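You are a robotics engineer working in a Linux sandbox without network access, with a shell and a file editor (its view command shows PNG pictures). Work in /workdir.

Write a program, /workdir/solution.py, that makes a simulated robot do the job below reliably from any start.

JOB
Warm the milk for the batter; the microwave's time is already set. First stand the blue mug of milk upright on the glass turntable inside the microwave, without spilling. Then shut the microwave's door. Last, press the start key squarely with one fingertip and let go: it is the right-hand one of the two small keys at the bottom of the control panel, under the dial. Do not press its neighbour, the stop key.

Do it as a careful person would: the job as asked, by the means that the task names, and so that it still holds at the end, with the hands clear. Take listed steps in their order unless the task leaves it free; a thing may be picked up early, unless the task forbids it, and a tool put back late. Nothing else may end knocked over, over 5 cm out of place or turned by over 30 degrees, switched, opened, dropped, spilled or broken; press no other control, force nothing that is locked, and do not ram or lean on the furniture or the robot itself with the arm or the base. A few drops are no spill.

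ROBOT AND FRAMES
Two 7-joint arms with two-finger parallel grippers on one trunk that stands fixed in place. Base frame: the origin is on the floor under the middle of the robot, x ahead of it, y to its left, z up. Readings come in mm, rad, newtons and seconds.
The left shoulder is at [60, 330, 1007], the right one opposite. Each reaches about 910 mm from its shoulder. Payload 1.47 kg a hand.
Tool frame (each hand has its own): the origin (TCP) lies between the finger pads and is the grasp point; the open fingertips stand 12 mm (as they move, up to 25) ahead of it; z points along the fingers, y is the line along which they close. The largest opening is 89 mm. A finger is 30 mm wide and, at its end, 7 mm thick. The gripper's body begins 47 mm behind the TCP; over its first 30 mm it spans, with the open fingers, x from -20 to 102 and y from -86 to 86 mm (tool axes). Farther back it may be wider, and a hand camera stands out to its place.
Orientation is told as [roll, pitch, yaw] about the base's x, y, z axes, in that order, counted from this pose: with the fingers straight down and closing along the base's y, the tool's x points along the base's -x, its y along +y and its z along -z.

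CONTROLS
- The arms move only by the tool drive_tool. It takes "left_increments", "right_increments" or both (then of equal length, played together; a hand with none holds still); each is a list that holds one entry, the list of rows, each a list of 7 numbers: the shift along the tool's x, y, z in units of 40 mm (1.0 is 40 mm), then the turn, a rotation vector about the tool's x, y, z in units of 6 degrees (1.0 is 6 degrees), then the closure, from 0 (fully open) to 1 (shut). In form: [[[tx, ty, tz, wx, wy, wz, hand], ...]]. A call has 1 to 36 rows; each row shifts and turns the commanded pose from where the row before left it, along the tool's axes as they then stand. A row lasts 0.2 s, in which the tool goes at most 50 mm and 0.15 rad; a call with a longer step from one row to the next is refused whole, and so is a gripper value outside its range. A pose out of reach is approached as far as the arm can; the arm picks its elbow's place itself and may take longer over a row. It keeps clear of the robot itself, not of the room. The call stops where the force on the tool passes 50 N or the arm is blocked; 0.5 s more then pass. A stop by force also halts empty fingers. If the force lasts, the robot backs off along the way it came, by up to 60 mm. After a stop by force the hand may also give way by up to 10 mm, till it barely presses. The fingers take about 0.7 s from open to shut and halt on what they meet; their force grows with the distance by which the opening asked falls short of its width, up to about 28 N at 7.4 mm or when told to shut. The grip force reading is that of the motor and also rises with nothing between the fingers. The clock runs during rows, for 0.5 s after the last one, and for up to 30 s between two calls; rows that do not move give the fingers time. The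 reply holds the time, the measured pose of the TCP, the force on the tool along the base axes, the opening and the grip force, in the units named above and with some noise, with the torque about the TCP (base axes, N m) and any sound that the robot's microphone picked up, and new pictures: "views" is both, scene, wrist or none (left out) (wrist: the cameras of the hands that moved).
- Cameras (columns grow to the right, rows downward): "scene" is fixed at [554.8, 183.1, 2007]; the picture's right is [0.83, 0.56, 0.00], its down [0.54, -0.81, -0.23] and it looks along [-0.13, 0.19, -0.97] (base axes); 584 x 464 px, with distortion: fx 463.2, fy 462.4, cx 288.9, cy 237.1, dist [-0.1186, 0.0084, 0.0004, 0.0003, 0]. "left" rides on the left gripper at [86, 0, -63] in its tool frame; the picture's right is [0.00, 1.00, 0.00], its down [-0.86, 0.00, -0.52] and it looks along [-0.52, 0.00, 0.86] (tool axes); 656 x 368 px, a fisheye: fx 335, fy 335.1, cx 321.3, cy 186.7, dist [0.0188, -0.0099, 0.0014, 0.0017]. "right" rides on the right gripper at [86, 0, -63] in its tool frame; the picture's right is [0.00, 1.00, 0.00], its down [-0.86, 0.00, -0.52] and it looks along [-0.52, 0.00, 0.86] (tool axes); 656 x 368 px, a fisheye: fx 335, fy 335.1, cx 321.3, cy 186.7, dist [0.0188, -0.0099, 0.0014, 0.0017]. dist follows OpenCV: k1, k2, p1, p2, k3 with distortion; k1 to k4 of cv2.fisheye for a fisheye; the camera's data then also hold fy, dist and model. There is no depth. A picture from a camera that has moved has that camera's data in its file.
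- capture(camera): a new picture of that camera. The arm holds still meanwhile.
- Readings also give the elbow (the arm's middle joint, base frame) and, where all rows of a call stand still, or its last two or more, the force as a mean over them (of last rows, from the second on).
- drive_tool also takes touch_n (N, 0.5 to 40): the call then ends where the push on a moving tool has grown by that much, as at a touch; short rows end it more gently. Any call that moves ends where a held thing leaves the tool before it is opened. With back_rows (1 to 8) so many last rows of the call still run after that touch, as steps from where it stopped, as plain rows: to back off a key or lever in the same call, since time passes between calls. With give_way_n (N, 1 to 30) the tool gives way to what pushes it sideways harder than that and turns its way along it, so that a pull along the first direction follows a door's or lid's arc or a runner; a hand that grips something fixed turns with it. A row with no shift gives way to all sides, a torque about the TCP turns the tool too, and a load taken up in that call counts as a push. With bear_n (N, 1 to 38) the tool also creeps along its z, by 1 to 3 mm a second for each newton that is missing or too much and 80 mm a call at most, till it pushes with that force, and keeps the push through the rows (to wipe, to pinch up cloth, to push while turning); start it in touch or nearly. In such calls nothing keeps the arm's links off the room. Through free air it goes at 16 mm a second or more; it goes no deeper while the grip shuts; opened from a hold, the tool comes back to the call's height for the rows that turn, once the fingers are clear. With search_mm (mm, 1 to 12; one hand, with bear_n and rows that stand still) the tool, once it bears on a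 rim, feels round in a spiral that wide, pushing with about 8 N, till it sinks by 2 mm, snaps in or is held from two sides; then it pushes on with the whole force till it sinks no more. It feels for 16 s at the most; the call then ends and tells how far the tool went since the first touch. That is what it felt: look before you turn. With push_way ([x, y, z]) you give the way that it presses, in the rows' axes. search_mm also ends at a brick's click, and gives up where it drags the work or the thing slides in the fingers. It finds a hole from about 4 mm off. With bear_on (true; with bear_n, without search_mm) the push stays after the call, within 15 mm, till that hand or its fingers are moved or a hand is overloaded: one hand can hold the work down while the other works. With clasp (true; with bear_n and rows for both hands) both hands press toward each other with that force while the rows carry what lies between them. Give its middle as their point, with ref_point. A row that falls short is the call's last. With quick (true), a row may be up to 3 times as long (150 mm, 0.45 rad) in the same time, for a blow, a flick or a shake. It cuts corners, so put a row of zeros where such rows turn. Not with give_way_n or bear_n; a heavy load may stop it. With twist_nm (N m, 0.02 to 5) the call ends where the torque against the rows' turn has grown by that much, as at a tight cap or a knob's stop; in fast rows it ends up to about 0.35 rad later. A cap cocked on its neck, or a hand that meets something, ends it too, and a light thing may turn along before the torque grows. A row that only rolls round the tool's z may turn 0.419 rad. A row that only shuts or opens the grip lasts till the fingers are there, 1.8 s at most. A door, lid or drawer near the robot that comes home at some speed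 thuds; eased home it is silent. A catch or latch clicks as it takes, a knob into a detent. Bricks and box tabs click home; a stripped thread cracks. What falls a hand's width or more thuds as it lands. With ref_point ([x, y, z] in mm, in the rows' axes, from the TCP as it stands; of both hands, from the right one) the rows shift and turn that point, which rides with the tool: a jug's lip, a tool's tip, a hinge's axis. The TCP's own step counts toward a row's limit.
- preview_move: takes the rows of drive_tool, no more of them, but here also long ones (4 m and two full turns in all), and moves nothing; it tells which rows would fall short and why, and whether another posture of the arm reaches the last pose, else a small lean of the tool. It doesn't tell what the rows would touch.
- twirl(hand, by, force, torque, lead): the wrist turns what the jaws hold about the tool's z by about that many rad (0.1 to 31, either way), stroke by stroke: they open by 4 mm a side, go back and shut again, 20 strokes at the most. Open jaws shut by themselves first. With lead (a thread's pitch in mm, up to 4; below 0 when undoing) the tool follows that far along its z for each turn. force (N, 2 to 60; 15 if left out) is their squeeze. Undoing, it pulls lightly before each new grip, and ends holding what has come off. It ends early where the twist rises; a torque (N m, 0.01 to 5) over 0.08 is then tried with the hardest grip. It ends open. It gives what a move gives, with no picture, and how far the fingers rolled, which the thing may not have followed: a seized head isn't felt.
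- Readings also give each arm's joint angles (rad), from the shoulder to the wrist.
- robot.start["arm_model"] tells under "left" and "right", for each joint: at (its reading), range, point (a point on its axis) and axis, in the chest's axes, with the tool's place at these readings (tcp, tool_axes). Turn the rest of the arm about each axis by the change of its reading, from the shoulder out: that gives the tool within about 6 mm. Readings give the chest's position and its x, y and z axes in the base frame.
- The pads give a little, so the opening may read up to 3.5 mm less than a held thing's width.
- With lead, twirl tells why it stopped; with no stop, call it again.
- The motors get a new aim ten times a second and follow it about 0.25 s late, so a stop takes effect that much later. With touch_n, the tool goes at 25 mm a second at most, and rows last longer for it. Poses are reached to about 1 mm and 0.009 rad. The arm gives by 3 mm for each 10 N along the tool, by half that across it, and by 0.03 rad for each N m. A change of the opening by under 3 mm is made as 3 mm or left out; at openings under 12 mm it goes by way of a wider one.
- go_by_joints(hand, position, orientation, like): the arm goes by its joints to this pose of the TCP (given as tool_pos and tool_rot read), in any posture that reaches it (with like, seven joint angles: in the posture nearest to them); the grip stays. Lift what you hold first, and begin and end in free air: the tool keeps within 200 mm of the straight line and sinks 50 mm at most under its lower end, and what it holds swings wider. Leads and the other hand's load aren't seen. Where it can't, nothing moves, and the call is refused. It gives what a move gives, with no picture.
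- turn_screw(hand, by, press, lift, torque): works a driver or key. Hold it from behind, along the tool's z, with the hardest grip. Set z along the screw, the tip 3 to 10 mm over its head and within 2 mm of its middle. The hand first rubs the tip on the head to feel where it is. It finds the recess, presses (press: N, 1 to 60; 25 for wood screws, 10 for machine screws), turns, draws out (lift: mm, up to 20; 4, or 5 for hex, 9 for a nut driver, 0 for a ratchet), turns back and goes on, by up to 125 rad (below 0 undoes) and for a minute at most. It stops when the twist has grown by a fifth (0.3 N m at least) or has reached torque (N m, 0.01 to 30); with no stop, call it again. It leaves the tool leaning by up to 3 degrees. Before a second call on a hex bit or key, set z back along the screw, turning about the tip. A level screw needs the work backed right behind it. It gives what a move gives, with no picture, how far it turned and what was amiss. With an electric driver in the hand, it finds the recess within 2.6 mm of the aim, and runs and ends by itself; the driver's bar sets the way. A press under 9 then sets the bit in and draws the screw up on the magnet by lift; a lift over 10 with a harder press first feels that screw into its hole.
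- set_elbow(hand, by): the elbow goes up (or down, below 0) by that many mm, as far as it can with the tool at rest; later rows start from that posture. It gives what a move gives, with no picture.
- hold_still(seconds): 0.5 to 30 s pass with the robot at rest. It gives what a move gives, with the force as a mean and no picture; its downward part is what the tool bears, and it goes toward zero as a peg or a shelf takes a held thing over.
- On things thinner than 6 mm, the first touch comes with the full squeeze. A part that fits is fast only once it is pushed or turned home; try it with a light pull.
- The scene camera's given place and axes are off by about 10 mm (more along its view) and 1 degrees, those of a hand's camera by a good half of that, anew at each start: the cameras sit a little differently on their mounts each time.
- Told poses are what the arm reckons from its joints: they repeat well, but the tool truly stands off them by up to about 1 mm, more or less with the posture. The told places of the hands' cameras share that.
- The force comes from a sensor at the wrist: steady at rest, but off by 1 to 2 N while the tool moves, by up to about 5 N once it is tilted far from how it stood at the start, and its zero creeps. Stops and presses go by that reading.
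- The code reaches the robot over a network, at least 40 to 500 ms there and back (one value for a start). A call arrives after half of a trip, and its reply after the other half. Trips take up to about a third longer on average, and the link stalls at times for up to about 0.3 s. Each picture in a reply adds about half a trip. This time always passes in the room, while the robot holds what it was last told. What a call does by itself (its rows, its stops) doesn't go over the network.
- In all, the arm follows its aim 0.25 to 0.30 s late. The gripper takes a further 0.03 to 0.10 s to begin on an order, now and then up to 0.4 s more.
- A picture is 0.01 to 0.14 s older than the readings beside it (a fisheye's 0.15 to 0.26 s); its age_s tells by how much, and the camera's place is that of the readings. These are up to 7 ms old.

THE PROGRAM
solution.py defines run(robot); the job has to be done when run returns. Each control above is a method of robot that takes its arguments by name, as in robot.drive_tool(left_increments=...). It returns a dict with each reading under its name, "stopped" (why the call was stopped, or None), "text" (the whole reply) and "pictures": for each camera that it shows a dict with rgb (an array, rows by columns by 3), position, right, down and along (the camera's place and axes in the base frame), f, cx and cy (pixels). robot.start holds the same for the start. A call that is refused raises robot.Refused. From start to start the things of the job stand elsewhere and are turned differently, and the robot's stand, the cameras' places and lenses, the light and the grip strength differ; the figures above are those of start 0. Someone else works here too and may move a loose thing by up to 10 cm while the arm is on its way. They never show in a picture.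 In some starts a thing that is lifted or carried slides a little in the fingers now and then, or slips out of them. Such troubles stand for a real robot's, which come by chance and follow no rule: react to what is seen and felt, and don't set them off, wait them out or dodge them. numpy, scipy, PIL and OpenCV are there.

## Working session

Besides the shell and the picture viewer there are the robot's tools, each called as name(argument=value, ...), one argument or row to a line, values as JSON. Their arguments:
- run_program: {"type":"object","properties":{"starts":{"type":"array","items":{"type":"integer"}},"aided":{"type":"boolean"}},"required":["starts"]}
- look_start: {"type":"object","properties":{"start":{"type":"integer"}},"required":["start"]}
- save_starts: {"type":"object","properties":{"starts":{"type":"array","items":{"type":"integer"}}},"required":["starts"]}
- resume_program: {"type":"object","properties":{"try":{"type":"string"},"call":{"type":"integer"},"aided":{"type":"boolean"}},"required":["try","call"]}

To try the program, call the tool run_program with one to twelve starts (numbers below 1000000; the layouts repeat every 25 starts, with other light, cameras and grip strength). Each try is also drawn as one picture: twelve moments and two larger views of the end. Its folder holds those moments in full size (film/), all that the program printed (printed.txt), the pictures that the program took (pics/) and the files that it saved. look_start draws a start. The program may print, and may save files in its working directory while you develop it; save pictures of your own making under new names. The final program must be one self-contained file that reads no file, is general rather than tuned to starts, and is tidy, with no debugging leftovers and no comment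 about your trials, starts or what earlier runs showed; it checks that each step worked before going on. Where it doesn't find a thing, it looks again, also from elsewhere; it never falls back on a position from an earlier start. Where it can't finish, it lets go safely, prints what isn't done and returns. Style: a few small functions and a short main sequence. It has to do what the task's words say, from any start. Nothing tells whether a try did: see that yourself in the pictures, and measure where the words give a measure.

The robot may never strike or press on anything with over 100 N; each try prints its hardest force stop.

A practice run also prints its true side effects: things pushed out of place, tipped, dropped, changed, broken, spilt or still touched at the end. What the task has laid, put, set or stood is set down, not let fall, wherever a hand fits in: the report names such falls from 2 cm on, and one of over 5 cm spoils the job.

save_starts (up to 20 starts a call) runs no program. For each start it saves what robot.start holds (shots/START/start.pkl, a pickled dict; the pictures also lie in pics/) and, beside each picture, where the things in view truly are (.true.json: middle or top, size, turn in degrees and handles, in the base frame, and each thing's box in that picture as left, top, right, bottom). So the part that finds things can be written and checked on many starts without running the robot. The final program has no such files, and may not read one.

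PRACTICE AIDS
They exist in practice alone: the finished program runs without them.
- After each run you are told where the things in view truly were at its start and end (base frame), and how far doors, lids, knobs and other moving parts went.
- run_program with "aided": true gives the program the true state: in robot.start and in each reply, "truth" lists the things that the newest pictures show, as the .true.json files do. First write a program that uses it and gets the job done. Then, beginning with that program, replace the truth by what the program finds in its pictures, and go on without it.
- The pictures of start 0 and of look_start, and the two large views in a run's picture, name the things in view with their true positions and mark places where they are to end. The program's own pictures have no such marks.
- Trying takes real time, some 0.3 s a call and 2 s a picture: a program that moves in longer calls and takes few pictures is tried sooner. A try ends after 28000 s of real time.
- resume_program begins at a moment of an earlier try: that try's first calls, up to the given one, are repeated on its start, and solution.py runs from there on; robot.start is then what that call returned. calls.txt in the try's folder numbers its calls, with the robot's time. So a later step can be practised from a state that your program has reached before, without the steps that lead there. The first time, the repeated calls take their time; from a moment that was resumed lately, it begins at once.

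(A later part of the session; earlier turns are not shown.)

View /workdir/dev/m0.png

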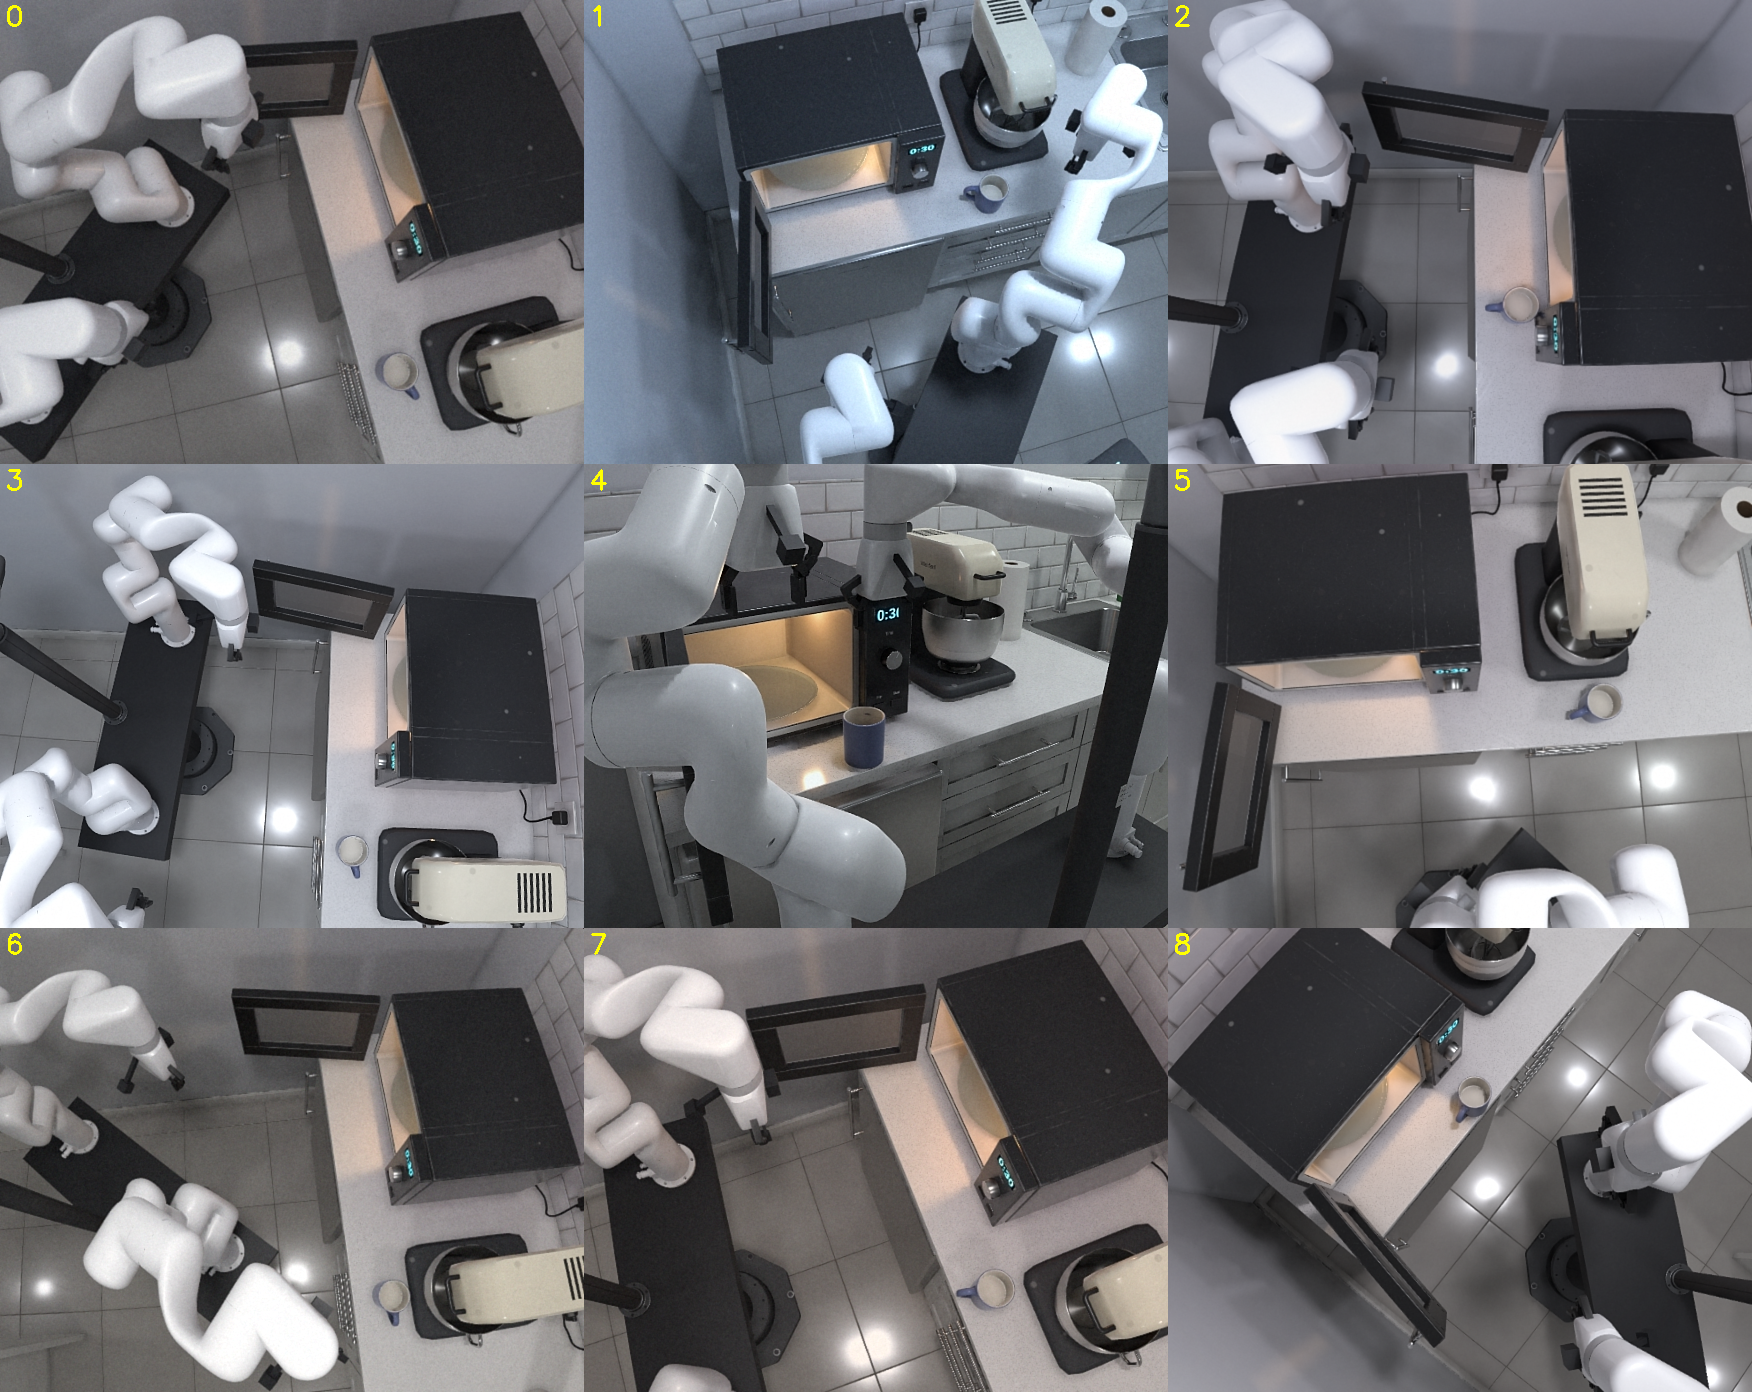

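View /workdir/dev/m9.png

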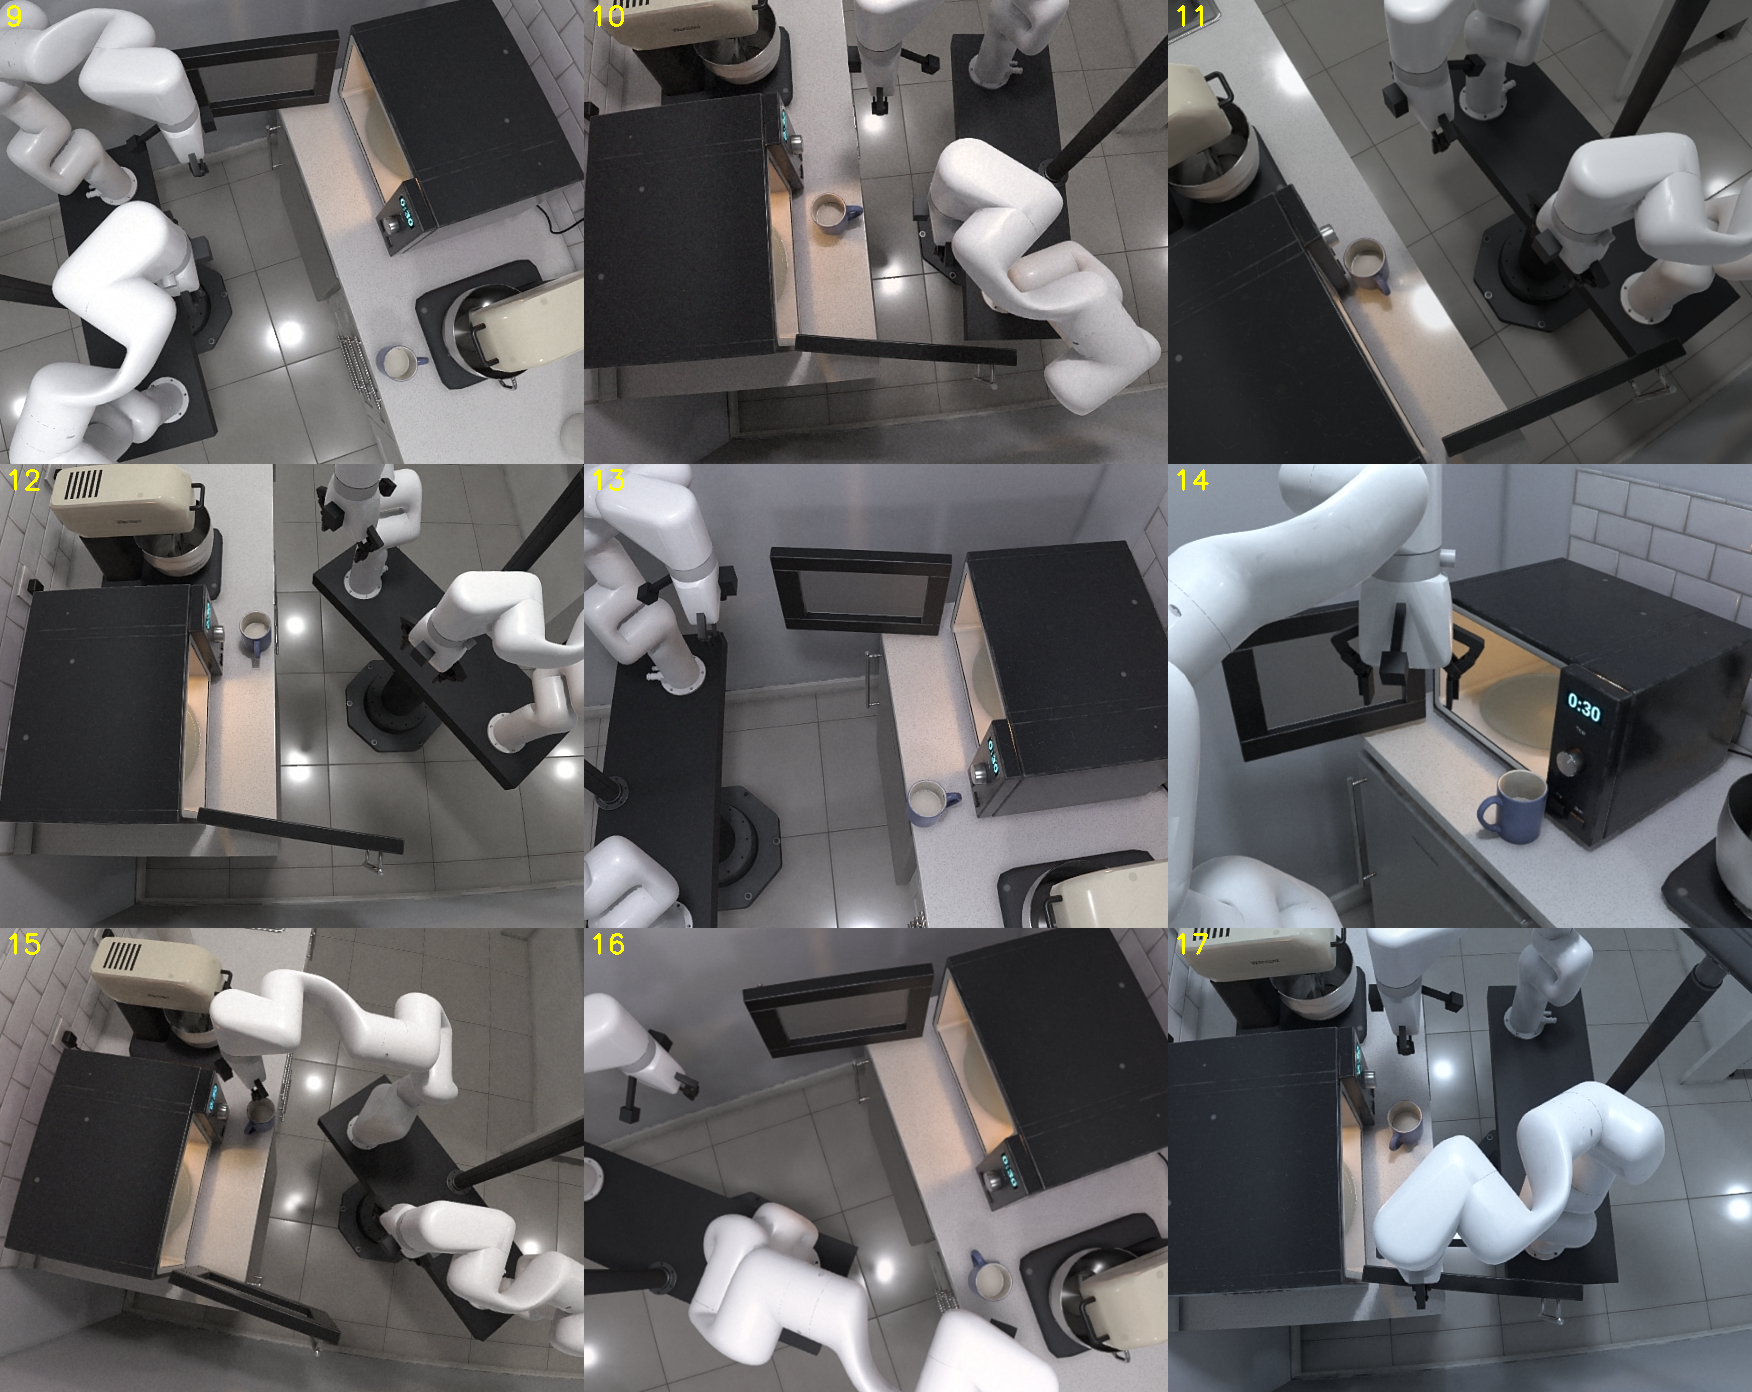

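View /workdir/dev/m18.png

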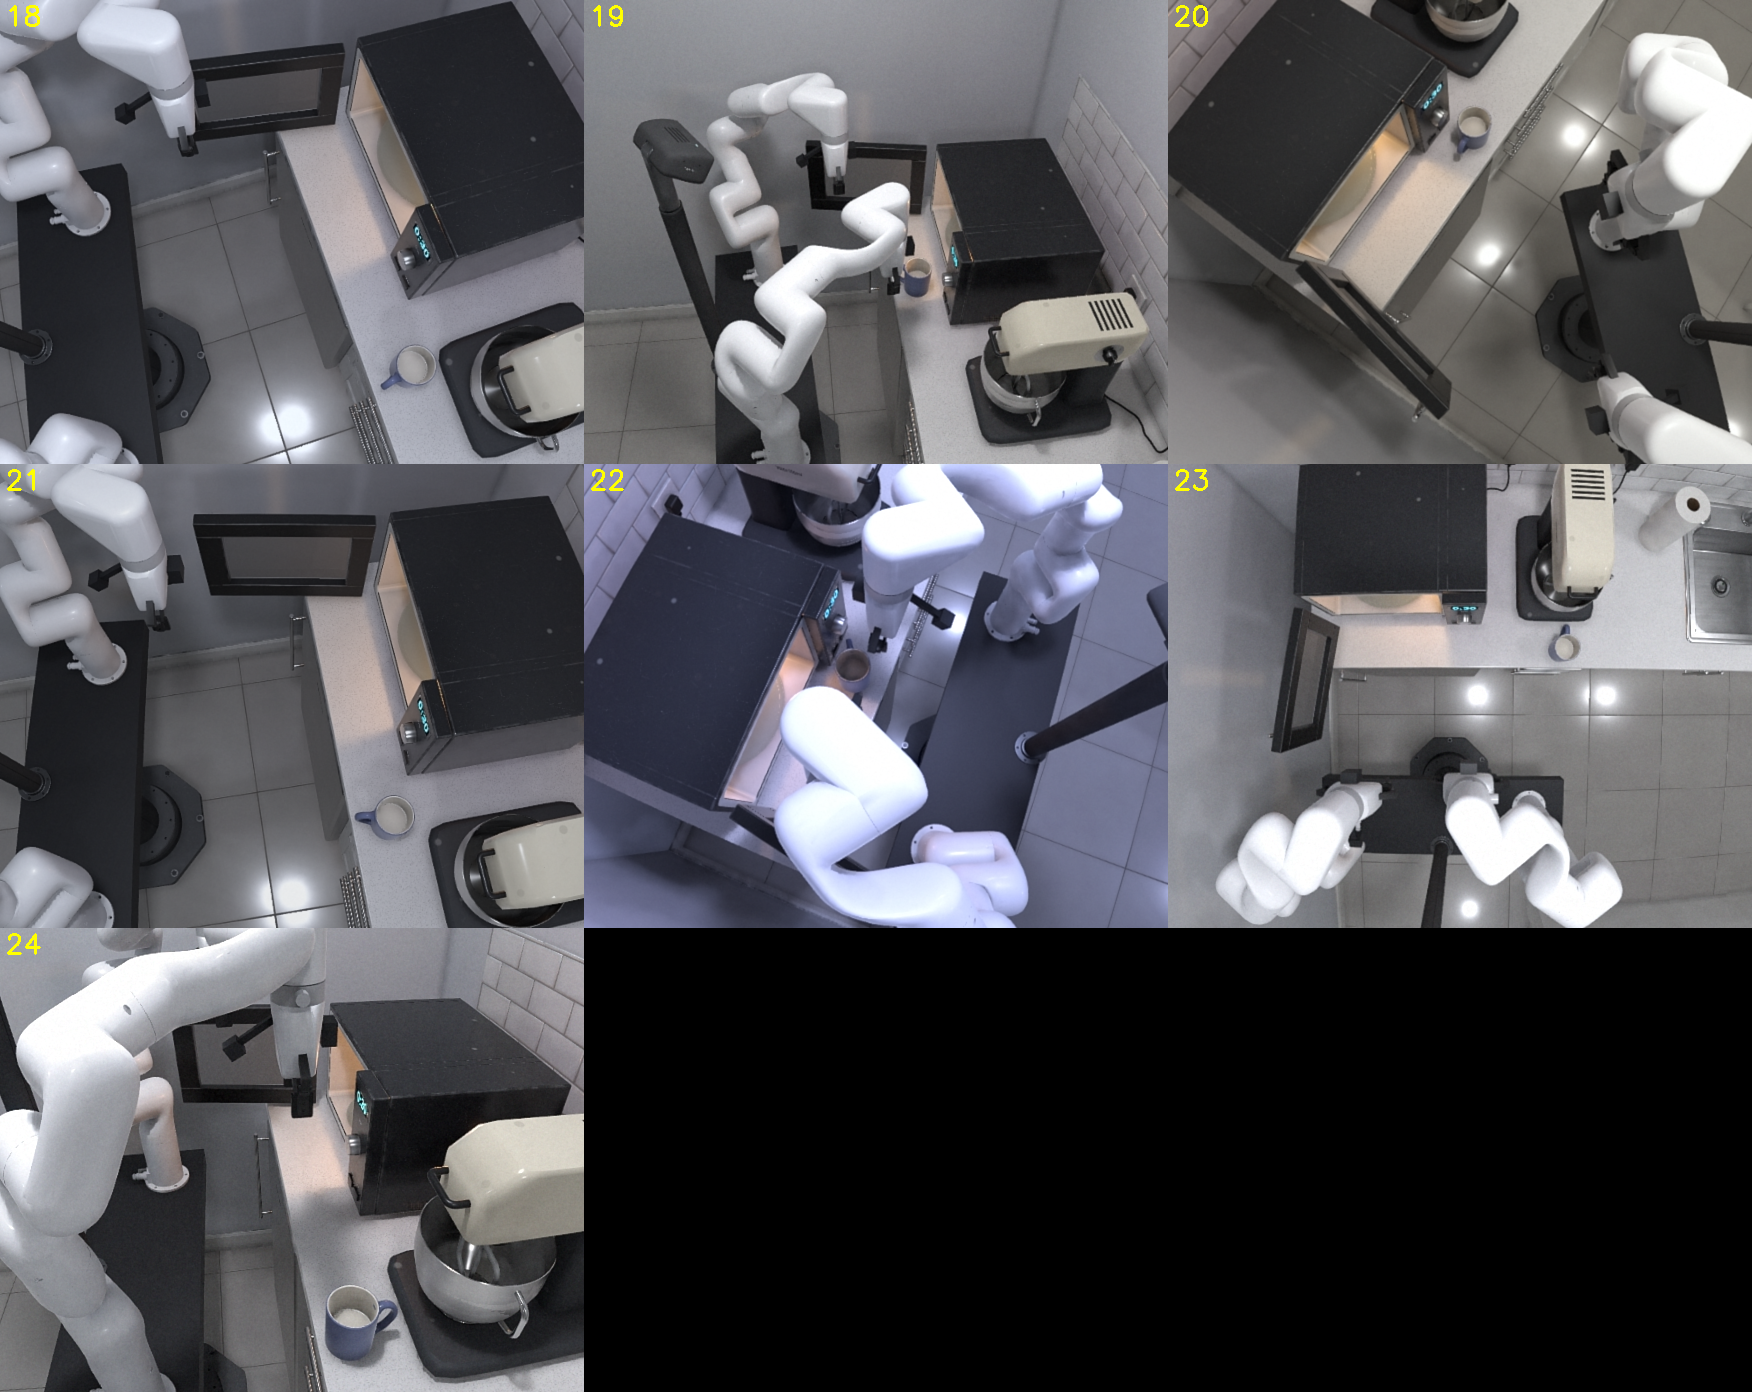

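```bash
cd /workdir; cat > dev/common.py <<'E'
import pickle,numpy as np,cv2,json
np.set_printoptions(precision=1,suppress=True,linewidth=160)
def load(s):
    d=pickle.load(open(f'/workdir/shots/{s}/start.pkl','rb'))
    T={}
    for c in ('scene','left','right'):
        for t in json.load(open(f'/workdir/shots/{s}/pics/000_{c}.true.json'))['things']: T[t['name']]=t
    return d,T
def Rz(a): return np.array([[np.cos(a),-np.sin(a),0],[np.sin(a),np.cos(a),0],[0,0,1]])
def true_oven(T):
    """origin: door pivot (z=0), x into the oven, y to the left"""
    p=np.array(T['microwave door']['pivot'][:2]); b=np.array(T['microwave start button']['centre'][:2])
    d=b-p
    yaw=np.arctan2(d[1],d[0])-np.arctan2(-453.3,-1.2)
    yaw=(yaw+np.pi)%(2*np.pi)-np.pi
    return np.array([p[0],p[1],yaw])
def to_oven(o,p):
    p=np.array(p,float); return Rz(-o[2])@(p-np.array([o[0],o[1],0]))
def from_oven(o,p):
    p=np.array(p,float); return p@Rz(o[2]).T+np.array([o[0],o[1],0])
E
cat > dev/t1.py <<'E'
from common import *
acc={}
for s in range(25):
    d,T=load(s); o=true_oven(T)
    for n,t in T.items():
        for k in('centre','top','handles','pivot'):
            if k in t and n!='mug': acc.setdefault((n,k),[]).append(to_oven(o,np.ravel(t[k])[:3]))
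    m=to_oven(o,T['mug']['centre'])
    print(s,'yaw %.1f'%np.degrees(o[2]),T['microwave plate']['yaw']+90,'mug',m[:2],'h %.0f'%((T['mug']['yaw']-np.degrees(o[2])+180)%360-180),'Lsh',to_oven(o,[60,330,0])[:2],'%.0f'%np.linalg.norm(to_oven(o,[60,330,0])),'Rsh',to_oven(o,[60,-330,0])[:2], 'mixer',to_oven(o,T['mixer bowl']['centre'])[:2] if 'mixer bowl' in T else '')
for k,v in acc.items(): print(k,np.mean(v,0),np.std(v,0),len(v))
d,T=load(1)
for n,t in T.items():
    if 'mix' in n: print(t)
for s,box,n in((24,(180,0,400,200),'a'),(14,(130,50,480,400),'b'),(4,(80,0,480,340),'c'),(13,(20,20,200,200),'d')):
    d,T=load(s); im=d['pictures']['scene']['rgb'][box[1]:box[3],box[0]:box[2],::-1]
    im=(255*(im/255.)**0.7).astype(np.uint8)
    cv2.imwrite(f'/workdir/dev/z{n}.png',cv2.resize(im,(800,800*im.shape[0]//im.shape[1]),interpolation=cv2.INTER_CUBIC))
ims=[cv2.imread(f'/workdir/dev/z{n}.png') for n in 'abcd']
ims=[np.vstack([i,np.zeros((800-i.shape[0],800,3),np.uint8)]) for i in ims]
cv2.imwrite('/workdir/dev/z.png',np.vstack([np.hstack(ims[:2]),np.hstack(ims[2:])]))
E
cd dev; python3 t1.py
```

```text
0 yaw 47.1 47.0 mug [ -58.2 -692.7] h -68 Lsh [-513.3 -102.7] 523 Rsh [-996.9 -551.8] mixer 
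1 yaw -51.8 -52.0 mug [ -67.  -604.8] h 72 Lsh [-964.3 -107.1] 970 Rsh [-445.3 -514.9] mixer [ 118.8 -740.7]
2 yaw 6.6 7.0 mug [ -57.3 -364.8] h -177 Lsh [-605.7  -75.8] 610 Rsh [-681.6 -731.5] mixer 
3 yaw 3.7 4.0 mug [ -62.  -680.4] h -76 Lsh [-682.3   48.1] 684 Rsh [-724.9 -610.5] mixer 
4 yaw -1.1 -1.0 mug [ -83.7 -327.7] h -41 Lsh [-394.7  -68.7] 401 Rsh [-381.9 -728.6] mixer [ 117.4 -740.9]
5 yaw -43.9 -44.0 mug [ -57.8 -737.9] h 110 Lsh [-957.3  -89.2] 961 Rsh [-499.9 -565.1] mixer 
6 yaw -47.9 -48.0 mug [ -46.3 -738.7] h -90 Lsh [-985.2 -104.2] 991 Rsh [-495.6 -546.8] mixer 
7 yaw 3.3 3.0 mug [ -84.5 -613.1] h 164 Lsh [-691.7  -10.1] 692 Rsh [-729.8 -669. ] mixer 
8 yaw -48.1 -48.0 mug [ -99.6 -387.7] h 96 Lsh [-993.5  -79.4] 997 Rsh [-502.5 -520.5] mixer 
9 yaw 1.2 1.0 mug [ -66.9 -733.8] h -15 Lsh [-670.1    1.6] 670 Rsh [-683.5 -658.3] mixer 
10 yaw 5.6 6.0 mug [ -77.3 -296.9] h -179 Lsh [-488.3 -103. ] 499 Rsh [-552.6 -759.8] mixer [ 118.4 -741. ]
11 yaw -3.0 -3.0 mug [ -47.8 -367. ] h 94 Lsh [-570.  -53.] 572 Rsh [-535.4 -712.1] mixer 
12 yaw -38.4 -38.0 mug [ -90.9 -465. ] h 92 Lsh [-835.4 -243.4] 870 Rsh [-425.6 -760.8] mixer 
13 yaw 2.9 3.0 mug [ -89.1 -450. ] h 3 Lsh [-680.6   43.9] 682 Rsh [-714.4 -615.3] mixer 
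14 yaw -50.8 -51.0 mug [ -68.9 -373.7] h 167 Lsh [-966.7  -89.6] 971 Rsh [-455.6 -507.2] mixer 
15 yaw -44.8 -45.0 mug [ -91.  -458.7] h 62 Lsh [-903.2  -84.6] 907 Rsh [-437.7 -552.5] mixer [ 118.2 -741.4]
16 yaw -51.5 -51.0 mug [ -67.7 -608.3] h 99 Lsh [-1002.1   -43.1] 1003 Rsh [-485.8 -454.3] mixer [ 118.9 -741.6]
17 yaw 2.5 3.0 mug [ -67.6 -348.3] h 60 Lsh [-413.5  -92.7] 424 Rsh [-442.9 -752.1] mixer [ 117.2 -740.9]
18 yaw 6.2 6.0 mug [ -68.7 -629.3] h -165 Lsh [-667.    17.5] 667 Rsh [-738.6 -638.7] mixer 
19 yaw -4.3 -4.0 mug [ -84.3 -321.2] h 152 Lsh [-529.6  -92.7] 538 Rsh [-480.3 -750.9] mixer [ 118.5 -740.2]
20 yaw -47.9 -48.0 mug [ -69.7 -470.8] h 95 Lsh [-1000.4   -98.6] 1005 Rsh [-510.8 -541.2] mixer 
21 yaw 6.1 6.0 mug [ -76.2 -572.1] h 168 Lsh [-696.3  -13.1] 696 Rsh [-766.5 -669.3] mixer 
22 yaw -2.1 -2.0 mug [ -49.5 -392.1] h -60 Lsh [-393.5  -75.6] 401 Rsh [-369.  -735.2] mixer [ 117.5 -741.2]
23 yaw -0.1 0.0 mug [ -61.7 -742.1] h -5 Lsh [-651.   -19.2] 651 Rsh [-649.8 -679.1] mixer 
24 yaw 0.9 1.0 mug [ -65.9 -749. ] h 5 Lsh [-439.2  -69. ] 445 Rsh [-449.6 -729. ] mixer [ 118.3 -741. ]
('microwave plate', 'top') [ 195.1 -195.   962. ] [0.3 0.4 0. ] 25
('microwave door', 'centre') [-186.4   18.2 1061. ] [0.3 0.5 0. ] 25
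('microwave door', 'handles') [-335.4   96.8 1061. ] [0.5 0.6 0. ] 25
('microwave door', 'pivot') [   0.    0. 1055.] [0. 0. 0.] 25
('microwave start button', 'centre') [  -1.2 -453.4  959. ] [0.  0.4 0. ] 25
('microwave start button', 'handles') [  -2.8 -453.5  959. ] [0.4 0.4 0. ] 25
('microwave stop button', 'centre') [  -1.3 -409.5  959. ] [0.4 0.4 0. ] 24
('microwave stop button', 'handles') [  -2.9 -409.4  959. ] [0.5 0.5 0. ] 24
('microwave time dial', 'centre') [ -10.2 -431.5 1067. ] [0.4 0.4 0. ] 18
('microwave time dial', 'handles') [ -12.5 -431.5 1067. ] [0.5 0.3 0. ] 18
('microwave time dial', 'pivot') [   1.1 -431.5 1067. ] [0.4 0.4 0. ] 18
('stand mixer beater', 'centre') [ 117.6 -722.7 1036. ] [0.7 0.3 0. ] 10
('stand mixer beater', 'pivot') [ 117.6 -722.8 1098. ] [0.6 0.3 0. ] 10
('mixer bowl', 'centre') [ 118.1 -741.  1026. ] [0.6 0.4 0. ] 9
('mixer bowl', 'handles') [ 118.3 -852.8 1050. ] [0.4 0.3 0. ] 9
('stand mixer head', 'centre') [ 198.7 -722.6 1196. ] [0.6 0.4 0. ] 8
('stand mixer head', 'handles') [  21.7 -723.1 1198. ] [0.5 0.5 0. ] 8
('stand mixer head', 'pivot') [ 322.8 -722.4 1142. ] [0.7 0.5 0. ] 8
('stand mixer speed dial', 'centre') [ 273.4 -794.8 1198. ] [0. 0. 0.] 1
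('stand mixer speed dial', 'handles') [ 273.2 -793.4 1198. ] [0. 0. 0.] 1
('stand mixer speed dial', 'pivot') [ 273.4 -783.4 1198. ] [0. 0. 0.] 1
('stand mixer', 'centre') [ 187.8 -722.4 1022. ] [0. 0. 0.] 1
('microwave turntable', 'centre') [ 194.8 -195.3  958. ] [0. 0. 0.] 1
('microwave turntable', 'pivot') [ 194.8 -195.3  950. ] [0. 0. 0.] 1
{'name': 'stand mixer beater', 'centre': [245.0, -901.0, 1036.0], 'moves': 'turns', 'axis': [0.0, 0.0, 1.0], 'pivot': [245.0, -901.0, 1098.0], 'now': -0.0, 'shut_open': [0.0, 180.0], 'box': [131, 236, 223, 313]}
{'name': 'mixer bowl', 'centre': [231.0, -913.0, 1026.0], 'size': [237.0, 200.0, 150.0], 'yaw': -142.0, 'tilt': 0, 'foot_top_z': [950.0, 1101.0], 'handles': [[143.0, -982.0, 1050.0]], 'box': [74, 185, 264, 354]}
{'name': 'stand mixer head', 'centre': [295.0, -965.0, 1196.0], 'handles': [[185.0, -826.0, 1198.0]], 'moves': 'turns', 'axis': [0.78, 0.62, 0.0], 'pivot': [372.0, -1062.0, 1142.0], 'now': -0.0, 'shut_open': [0.0, 50.0], 'box': [-21, 258, 250, 492]}
{'name': 'stand mixer speed dial', 'centre': [284.0, -1068.0, 1198.0], 'handles': [[285.0, -1067.0, 1198.0]], 'moves': 'turns', 'axis': [0.78, 0.62, 0.0], 'pivot': [293.0, -1061.0, 1198.0], 'now': 0.0, 'shut_open': [0.0, 120.0], 'box': [9, 344, 55, 393]}
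{'name': 'stand mixer', 'centre': [288.0, -956.0, 1022.0], 'size': [254.0, 350.0, 224.0], 'yaw': -142.0, 'tilt': 0, 'foot_top_z': [910.0, 1134.0], 'box': [53, 109, 306, 366]}
```

View /workdir/dev/z.png

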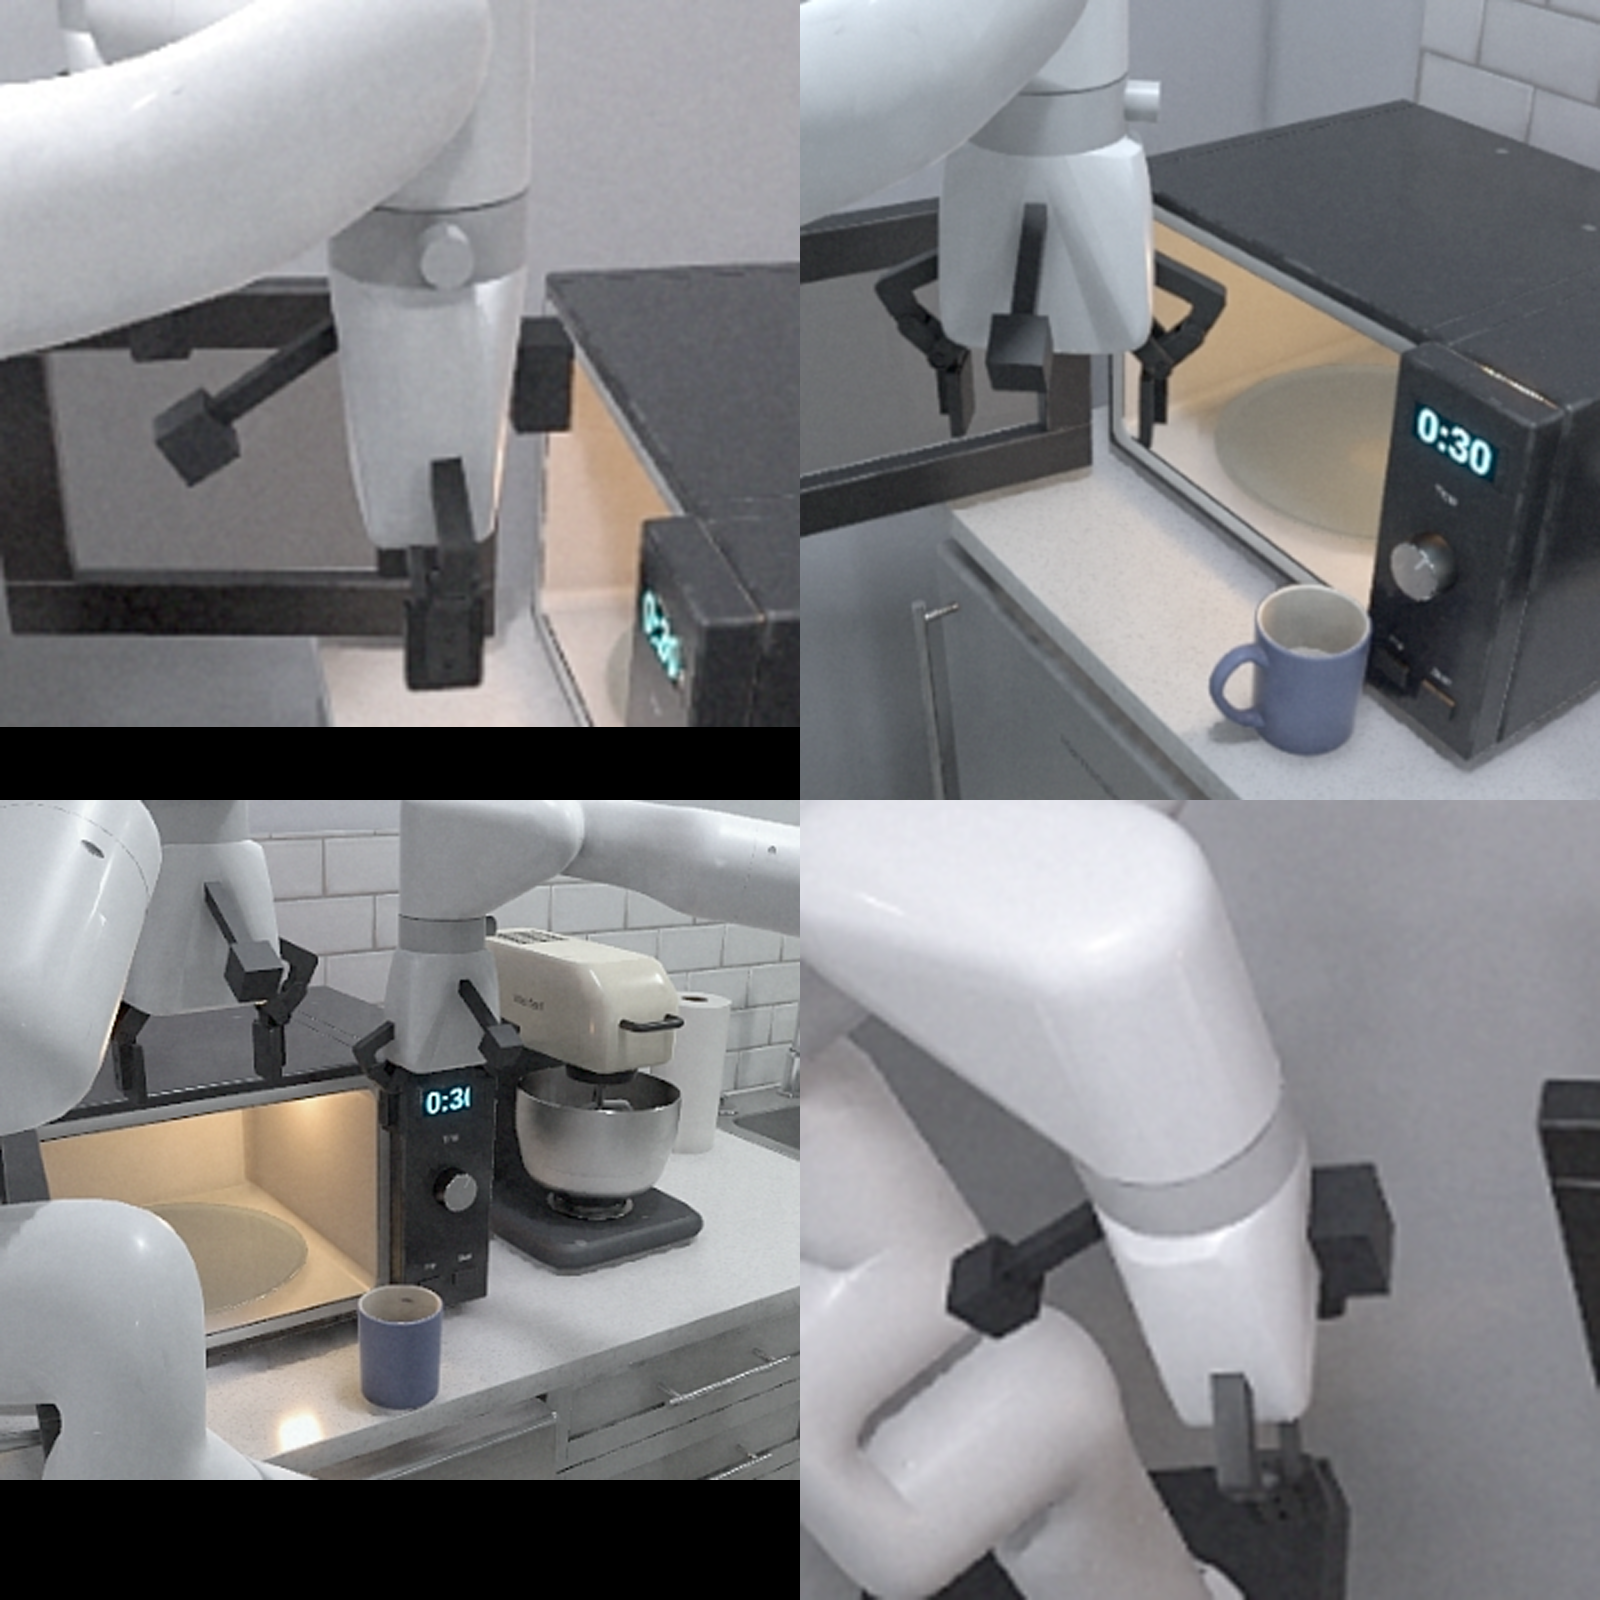

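```bash
cd /workdir/dev; cat > kin0.py <<'E'
from common import *
from scipy.spatial.transform import Rotation as Rot
def project(cam,P):
    P=np.asarray(P,float)-cam['position']
    x,y,z=P@cam['right'],P@cam['down'],P@cam['along']
    k=cam['dist']
    if cam['model']=='fisheye':
        r=np.hypot(x,y)+1e-9; t=np.arctan2(r,z); t2=t*t
        s=t*(1+t2*(k[0]+t2*(k[1]+t2*(k[2]+t2*k[3]))))/r
        u,v=x*s,y*s
    else:
        z=np.maximum(z,1e-3);x,y=x/z,y/z; r2=np.minimum(x*x+y*y,2.)
        s=1+r2*(k[0]+r2*(k[1]+r2*k[4]))
        u=x*s+2*k[2]*x*y+k[3]*(r2+2*x*x); v=y*s+k[2]*(r2+2*y*y)+2*k[3]*x*y
    return np.stack([cam['f']*u+cam['cx'],cam['fy']*v+cam['cy']],-1)
def poe(m,q):
    T=np.eye(4); out=[]
    for a,p,d in zip(m['axis'],m['point'],np.array(q)-m['at']):
        a=np.array(a)/np.linalg.norm(a); R=Rot.from_rotvec(a*d).as_matrix()
        S=np.eye(4); S[:3,:3]=R; S[:3,3]=p-R@p
        T=T@S; out.append(T)
    return out
if __name__=='__main__':
  for s in (0,1,7):
    d,T=load(s)
    for h in('left','right'):
        m=d['arm_model'][h]
        Ts=poe(m,np.zeros(7))
        print(h)
        for i in range(7): print(Ts[i][:3,:3]@m['point'][i]+Ts[i][:3,3],np.round(Ts[i][:3,:3]@m['axis'][i],3).tolist())
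        print(Ts[6][:3,:3]@m['tcp']+Ts[6][:3,3],np.round(Ts[6][:3,:3]@np.array(m['tool_axes']).T,3).tolist())
E
python3 kin0.py | head -40
```

```text
left
[ 60. 330.   0.] [0.0, 0.0, -1.0]
[ 60. 330.   0.] [-0.0, 1.0, 0.0]
[ 60. 330. 293.] [-0.0, -0.0, -1.0]
[112.5 330.  292.9] [-0.0, 1.0, 0.0]
[ 35.  329.9 635.4] [0.0, 0.0, -1.0]
[ 35.  329.9 635.4] [-0.0, 1.0, 0.0]
[-41.  330.  732.4] [-0.0, 0.0, -1.0]
[-41.  329.9 882.2] [[-1.0, -0.0, 0.0], [0.0, -1.0, -0.0], [0.0, -0.0, 1.0]]
right
[  60. -330.    0.] [0.0, 0.0, 1.0]
[  60. -330.    0.] [0.0, 1.0, 0.0]
[  60. -330.  293.] [-0.0, 0.0, 1.0]
[ 112.4 -330.   293. ] [0.0, 1.0, -0.0]
[  34.9 -330.   635.6] [0.0, 0.0, 1.0]
[  34.9 -330.   635.6] [0.0, 1.0, -0.0]
[ -41.  -330.   732.5] [-0.0, -0.0, 1.0]
[ -41.  -330.   882.3] [[-1.0, -0.0, -0.0], [0.0, -1.0, -0.0], [-0.0, -0.0, 1.0]]
left
[ 60. 330.   0.] [0.0, 0.0, -1.0]
[ 60. 330.   0.] [0.0, 1.0, 0.0]
[ 60.  330.1 293. ] [-0.0, 0.0, -1.0]
[112.5 330.  293. ] [0.0, 1.0, -0.0]
[ 35.  330.  635.6] [-0.0, 0.0, -1.0]
[ 35.  330.  635.6] [0.0, 1.0, -0.0]
[-40.9 330.  732.5] [0.0, -0.0, -1.0]
[-40.9 330.  882.3] [[-1.0, 0.0, -0.0], [-0.0, -1.0, 0.0], [-0.0, 0.0, 1.0]]
right
[  60. -330.    0.] [0.0, 0.0, 1.0]
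[  60. -330.    0.] [0.0, 1.0, -0.0]
[  60. -330.  293.] [-0.0, 0.0, 1.0]
[ 112.5 -330.   293. ] [0.0, 1.0, 0.0]
[  35.  -330.   635.6] [-0.0, -0.0, 1.0]
[  35.  -330.   635.6] [0.0, 1.0, 0.0]
[ -40.9 -329.9  732.6] [-0.0, 0.0, 1.0]
[ -41.  -329.9  882.4] [[-1.0, -0.0, -0.0], [0.0, -1.0, 0.0], [-0.0, 0.0, 1.0]]
left
[ 60. 330.   0.] [0.0, 0.0, -1.0]
[ 60. 330.   0.] [0.0, 1.0, 0.0]
[ 60. 330. 293.] [-0.0, -0.0, -1.0]
```

```bash
cd /workdir/dev; cat > t2.py <<'E'
from kin0 import *
def Ry(a): return np.array([[np.cos(a),0,np.sin(a)],[0,1,0],[-np.sin(a),0,np.cos(a)]])
def frames(h,q):
    s=-1 if h=='left' else 1
    p=np.array([60,-330*s,1007.]);R=np.eye(3);out=[]
    off=[(0,0,0),(0,0,0),(0,0,293),(52.5,0,0),(-77.5,0,342.5),(0,0,0),(-76,0,97)]
    for i in range(7):
        p=p+R@off[i]; R=R@(Rz(s*q[i]) if i%2==0 else Ry(q[i])); out.append((R,p))
    return out
if __name__=='__main__':
  ims=[]
  for s,box in((19,(20,40,380,464)),(1,(330,40,584,400)),(15,(190,20,584,400)),(9,(0,0,300,464))):
    d,T=load(s); cam=d['pictures']['scene']; k=3
    im=cv2.resize(cam['rgb'][...,::-1],None,fx=k,fy=k,interpolation=cv2.INTER_CUBIC)
    for h in('left','right'):
        F=frames(h,d[h+'_joint angles'])
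        P=lambda p:tuple(int(v) for v in (project(cam,p)+.5)*k)
        for i,(R,p) in enumerate(F):
            if i: cv2.line(im,P(F[i-1][1]),P(p),(0,0,0),1)
            if i in(1,3,5):
                cv2.line(im,P(p),P(p+R[:,1]*100),(0,200,0),2);cv2.line(im,P(p),P(p-R[:,1]*100),(0,0,255),2)
        cv2.line(im,P(F[6][1]),P(F[6][1]+F[6][0][:,2]*150),(255,0,0),1)
        cv2.line(im,P(F[0][1]),P(F[0][1]-[0,0,267]),(255,0,0),1)
    im=im[box[1]*k:box[3]*k,box[0]*k:box[2]*k]
    f=min(900/im.shape[0],900/im.shape[1]); im=cv2.resize(im,None,fx=f,fy=f,interpolation=cv2.INTER_AREA)
    c=np.zeros((900,900,3),np.uint8); c[:im.shape[0],:im.shape[1]]=im[:900,:900]; ims.append(c)
  cv2.imwrite('z.png',np.vstack([np.hstack(ims[:2]),np.hstack(ims[2:])]))
E
python3 t2.py
```

```text
(no output)
```

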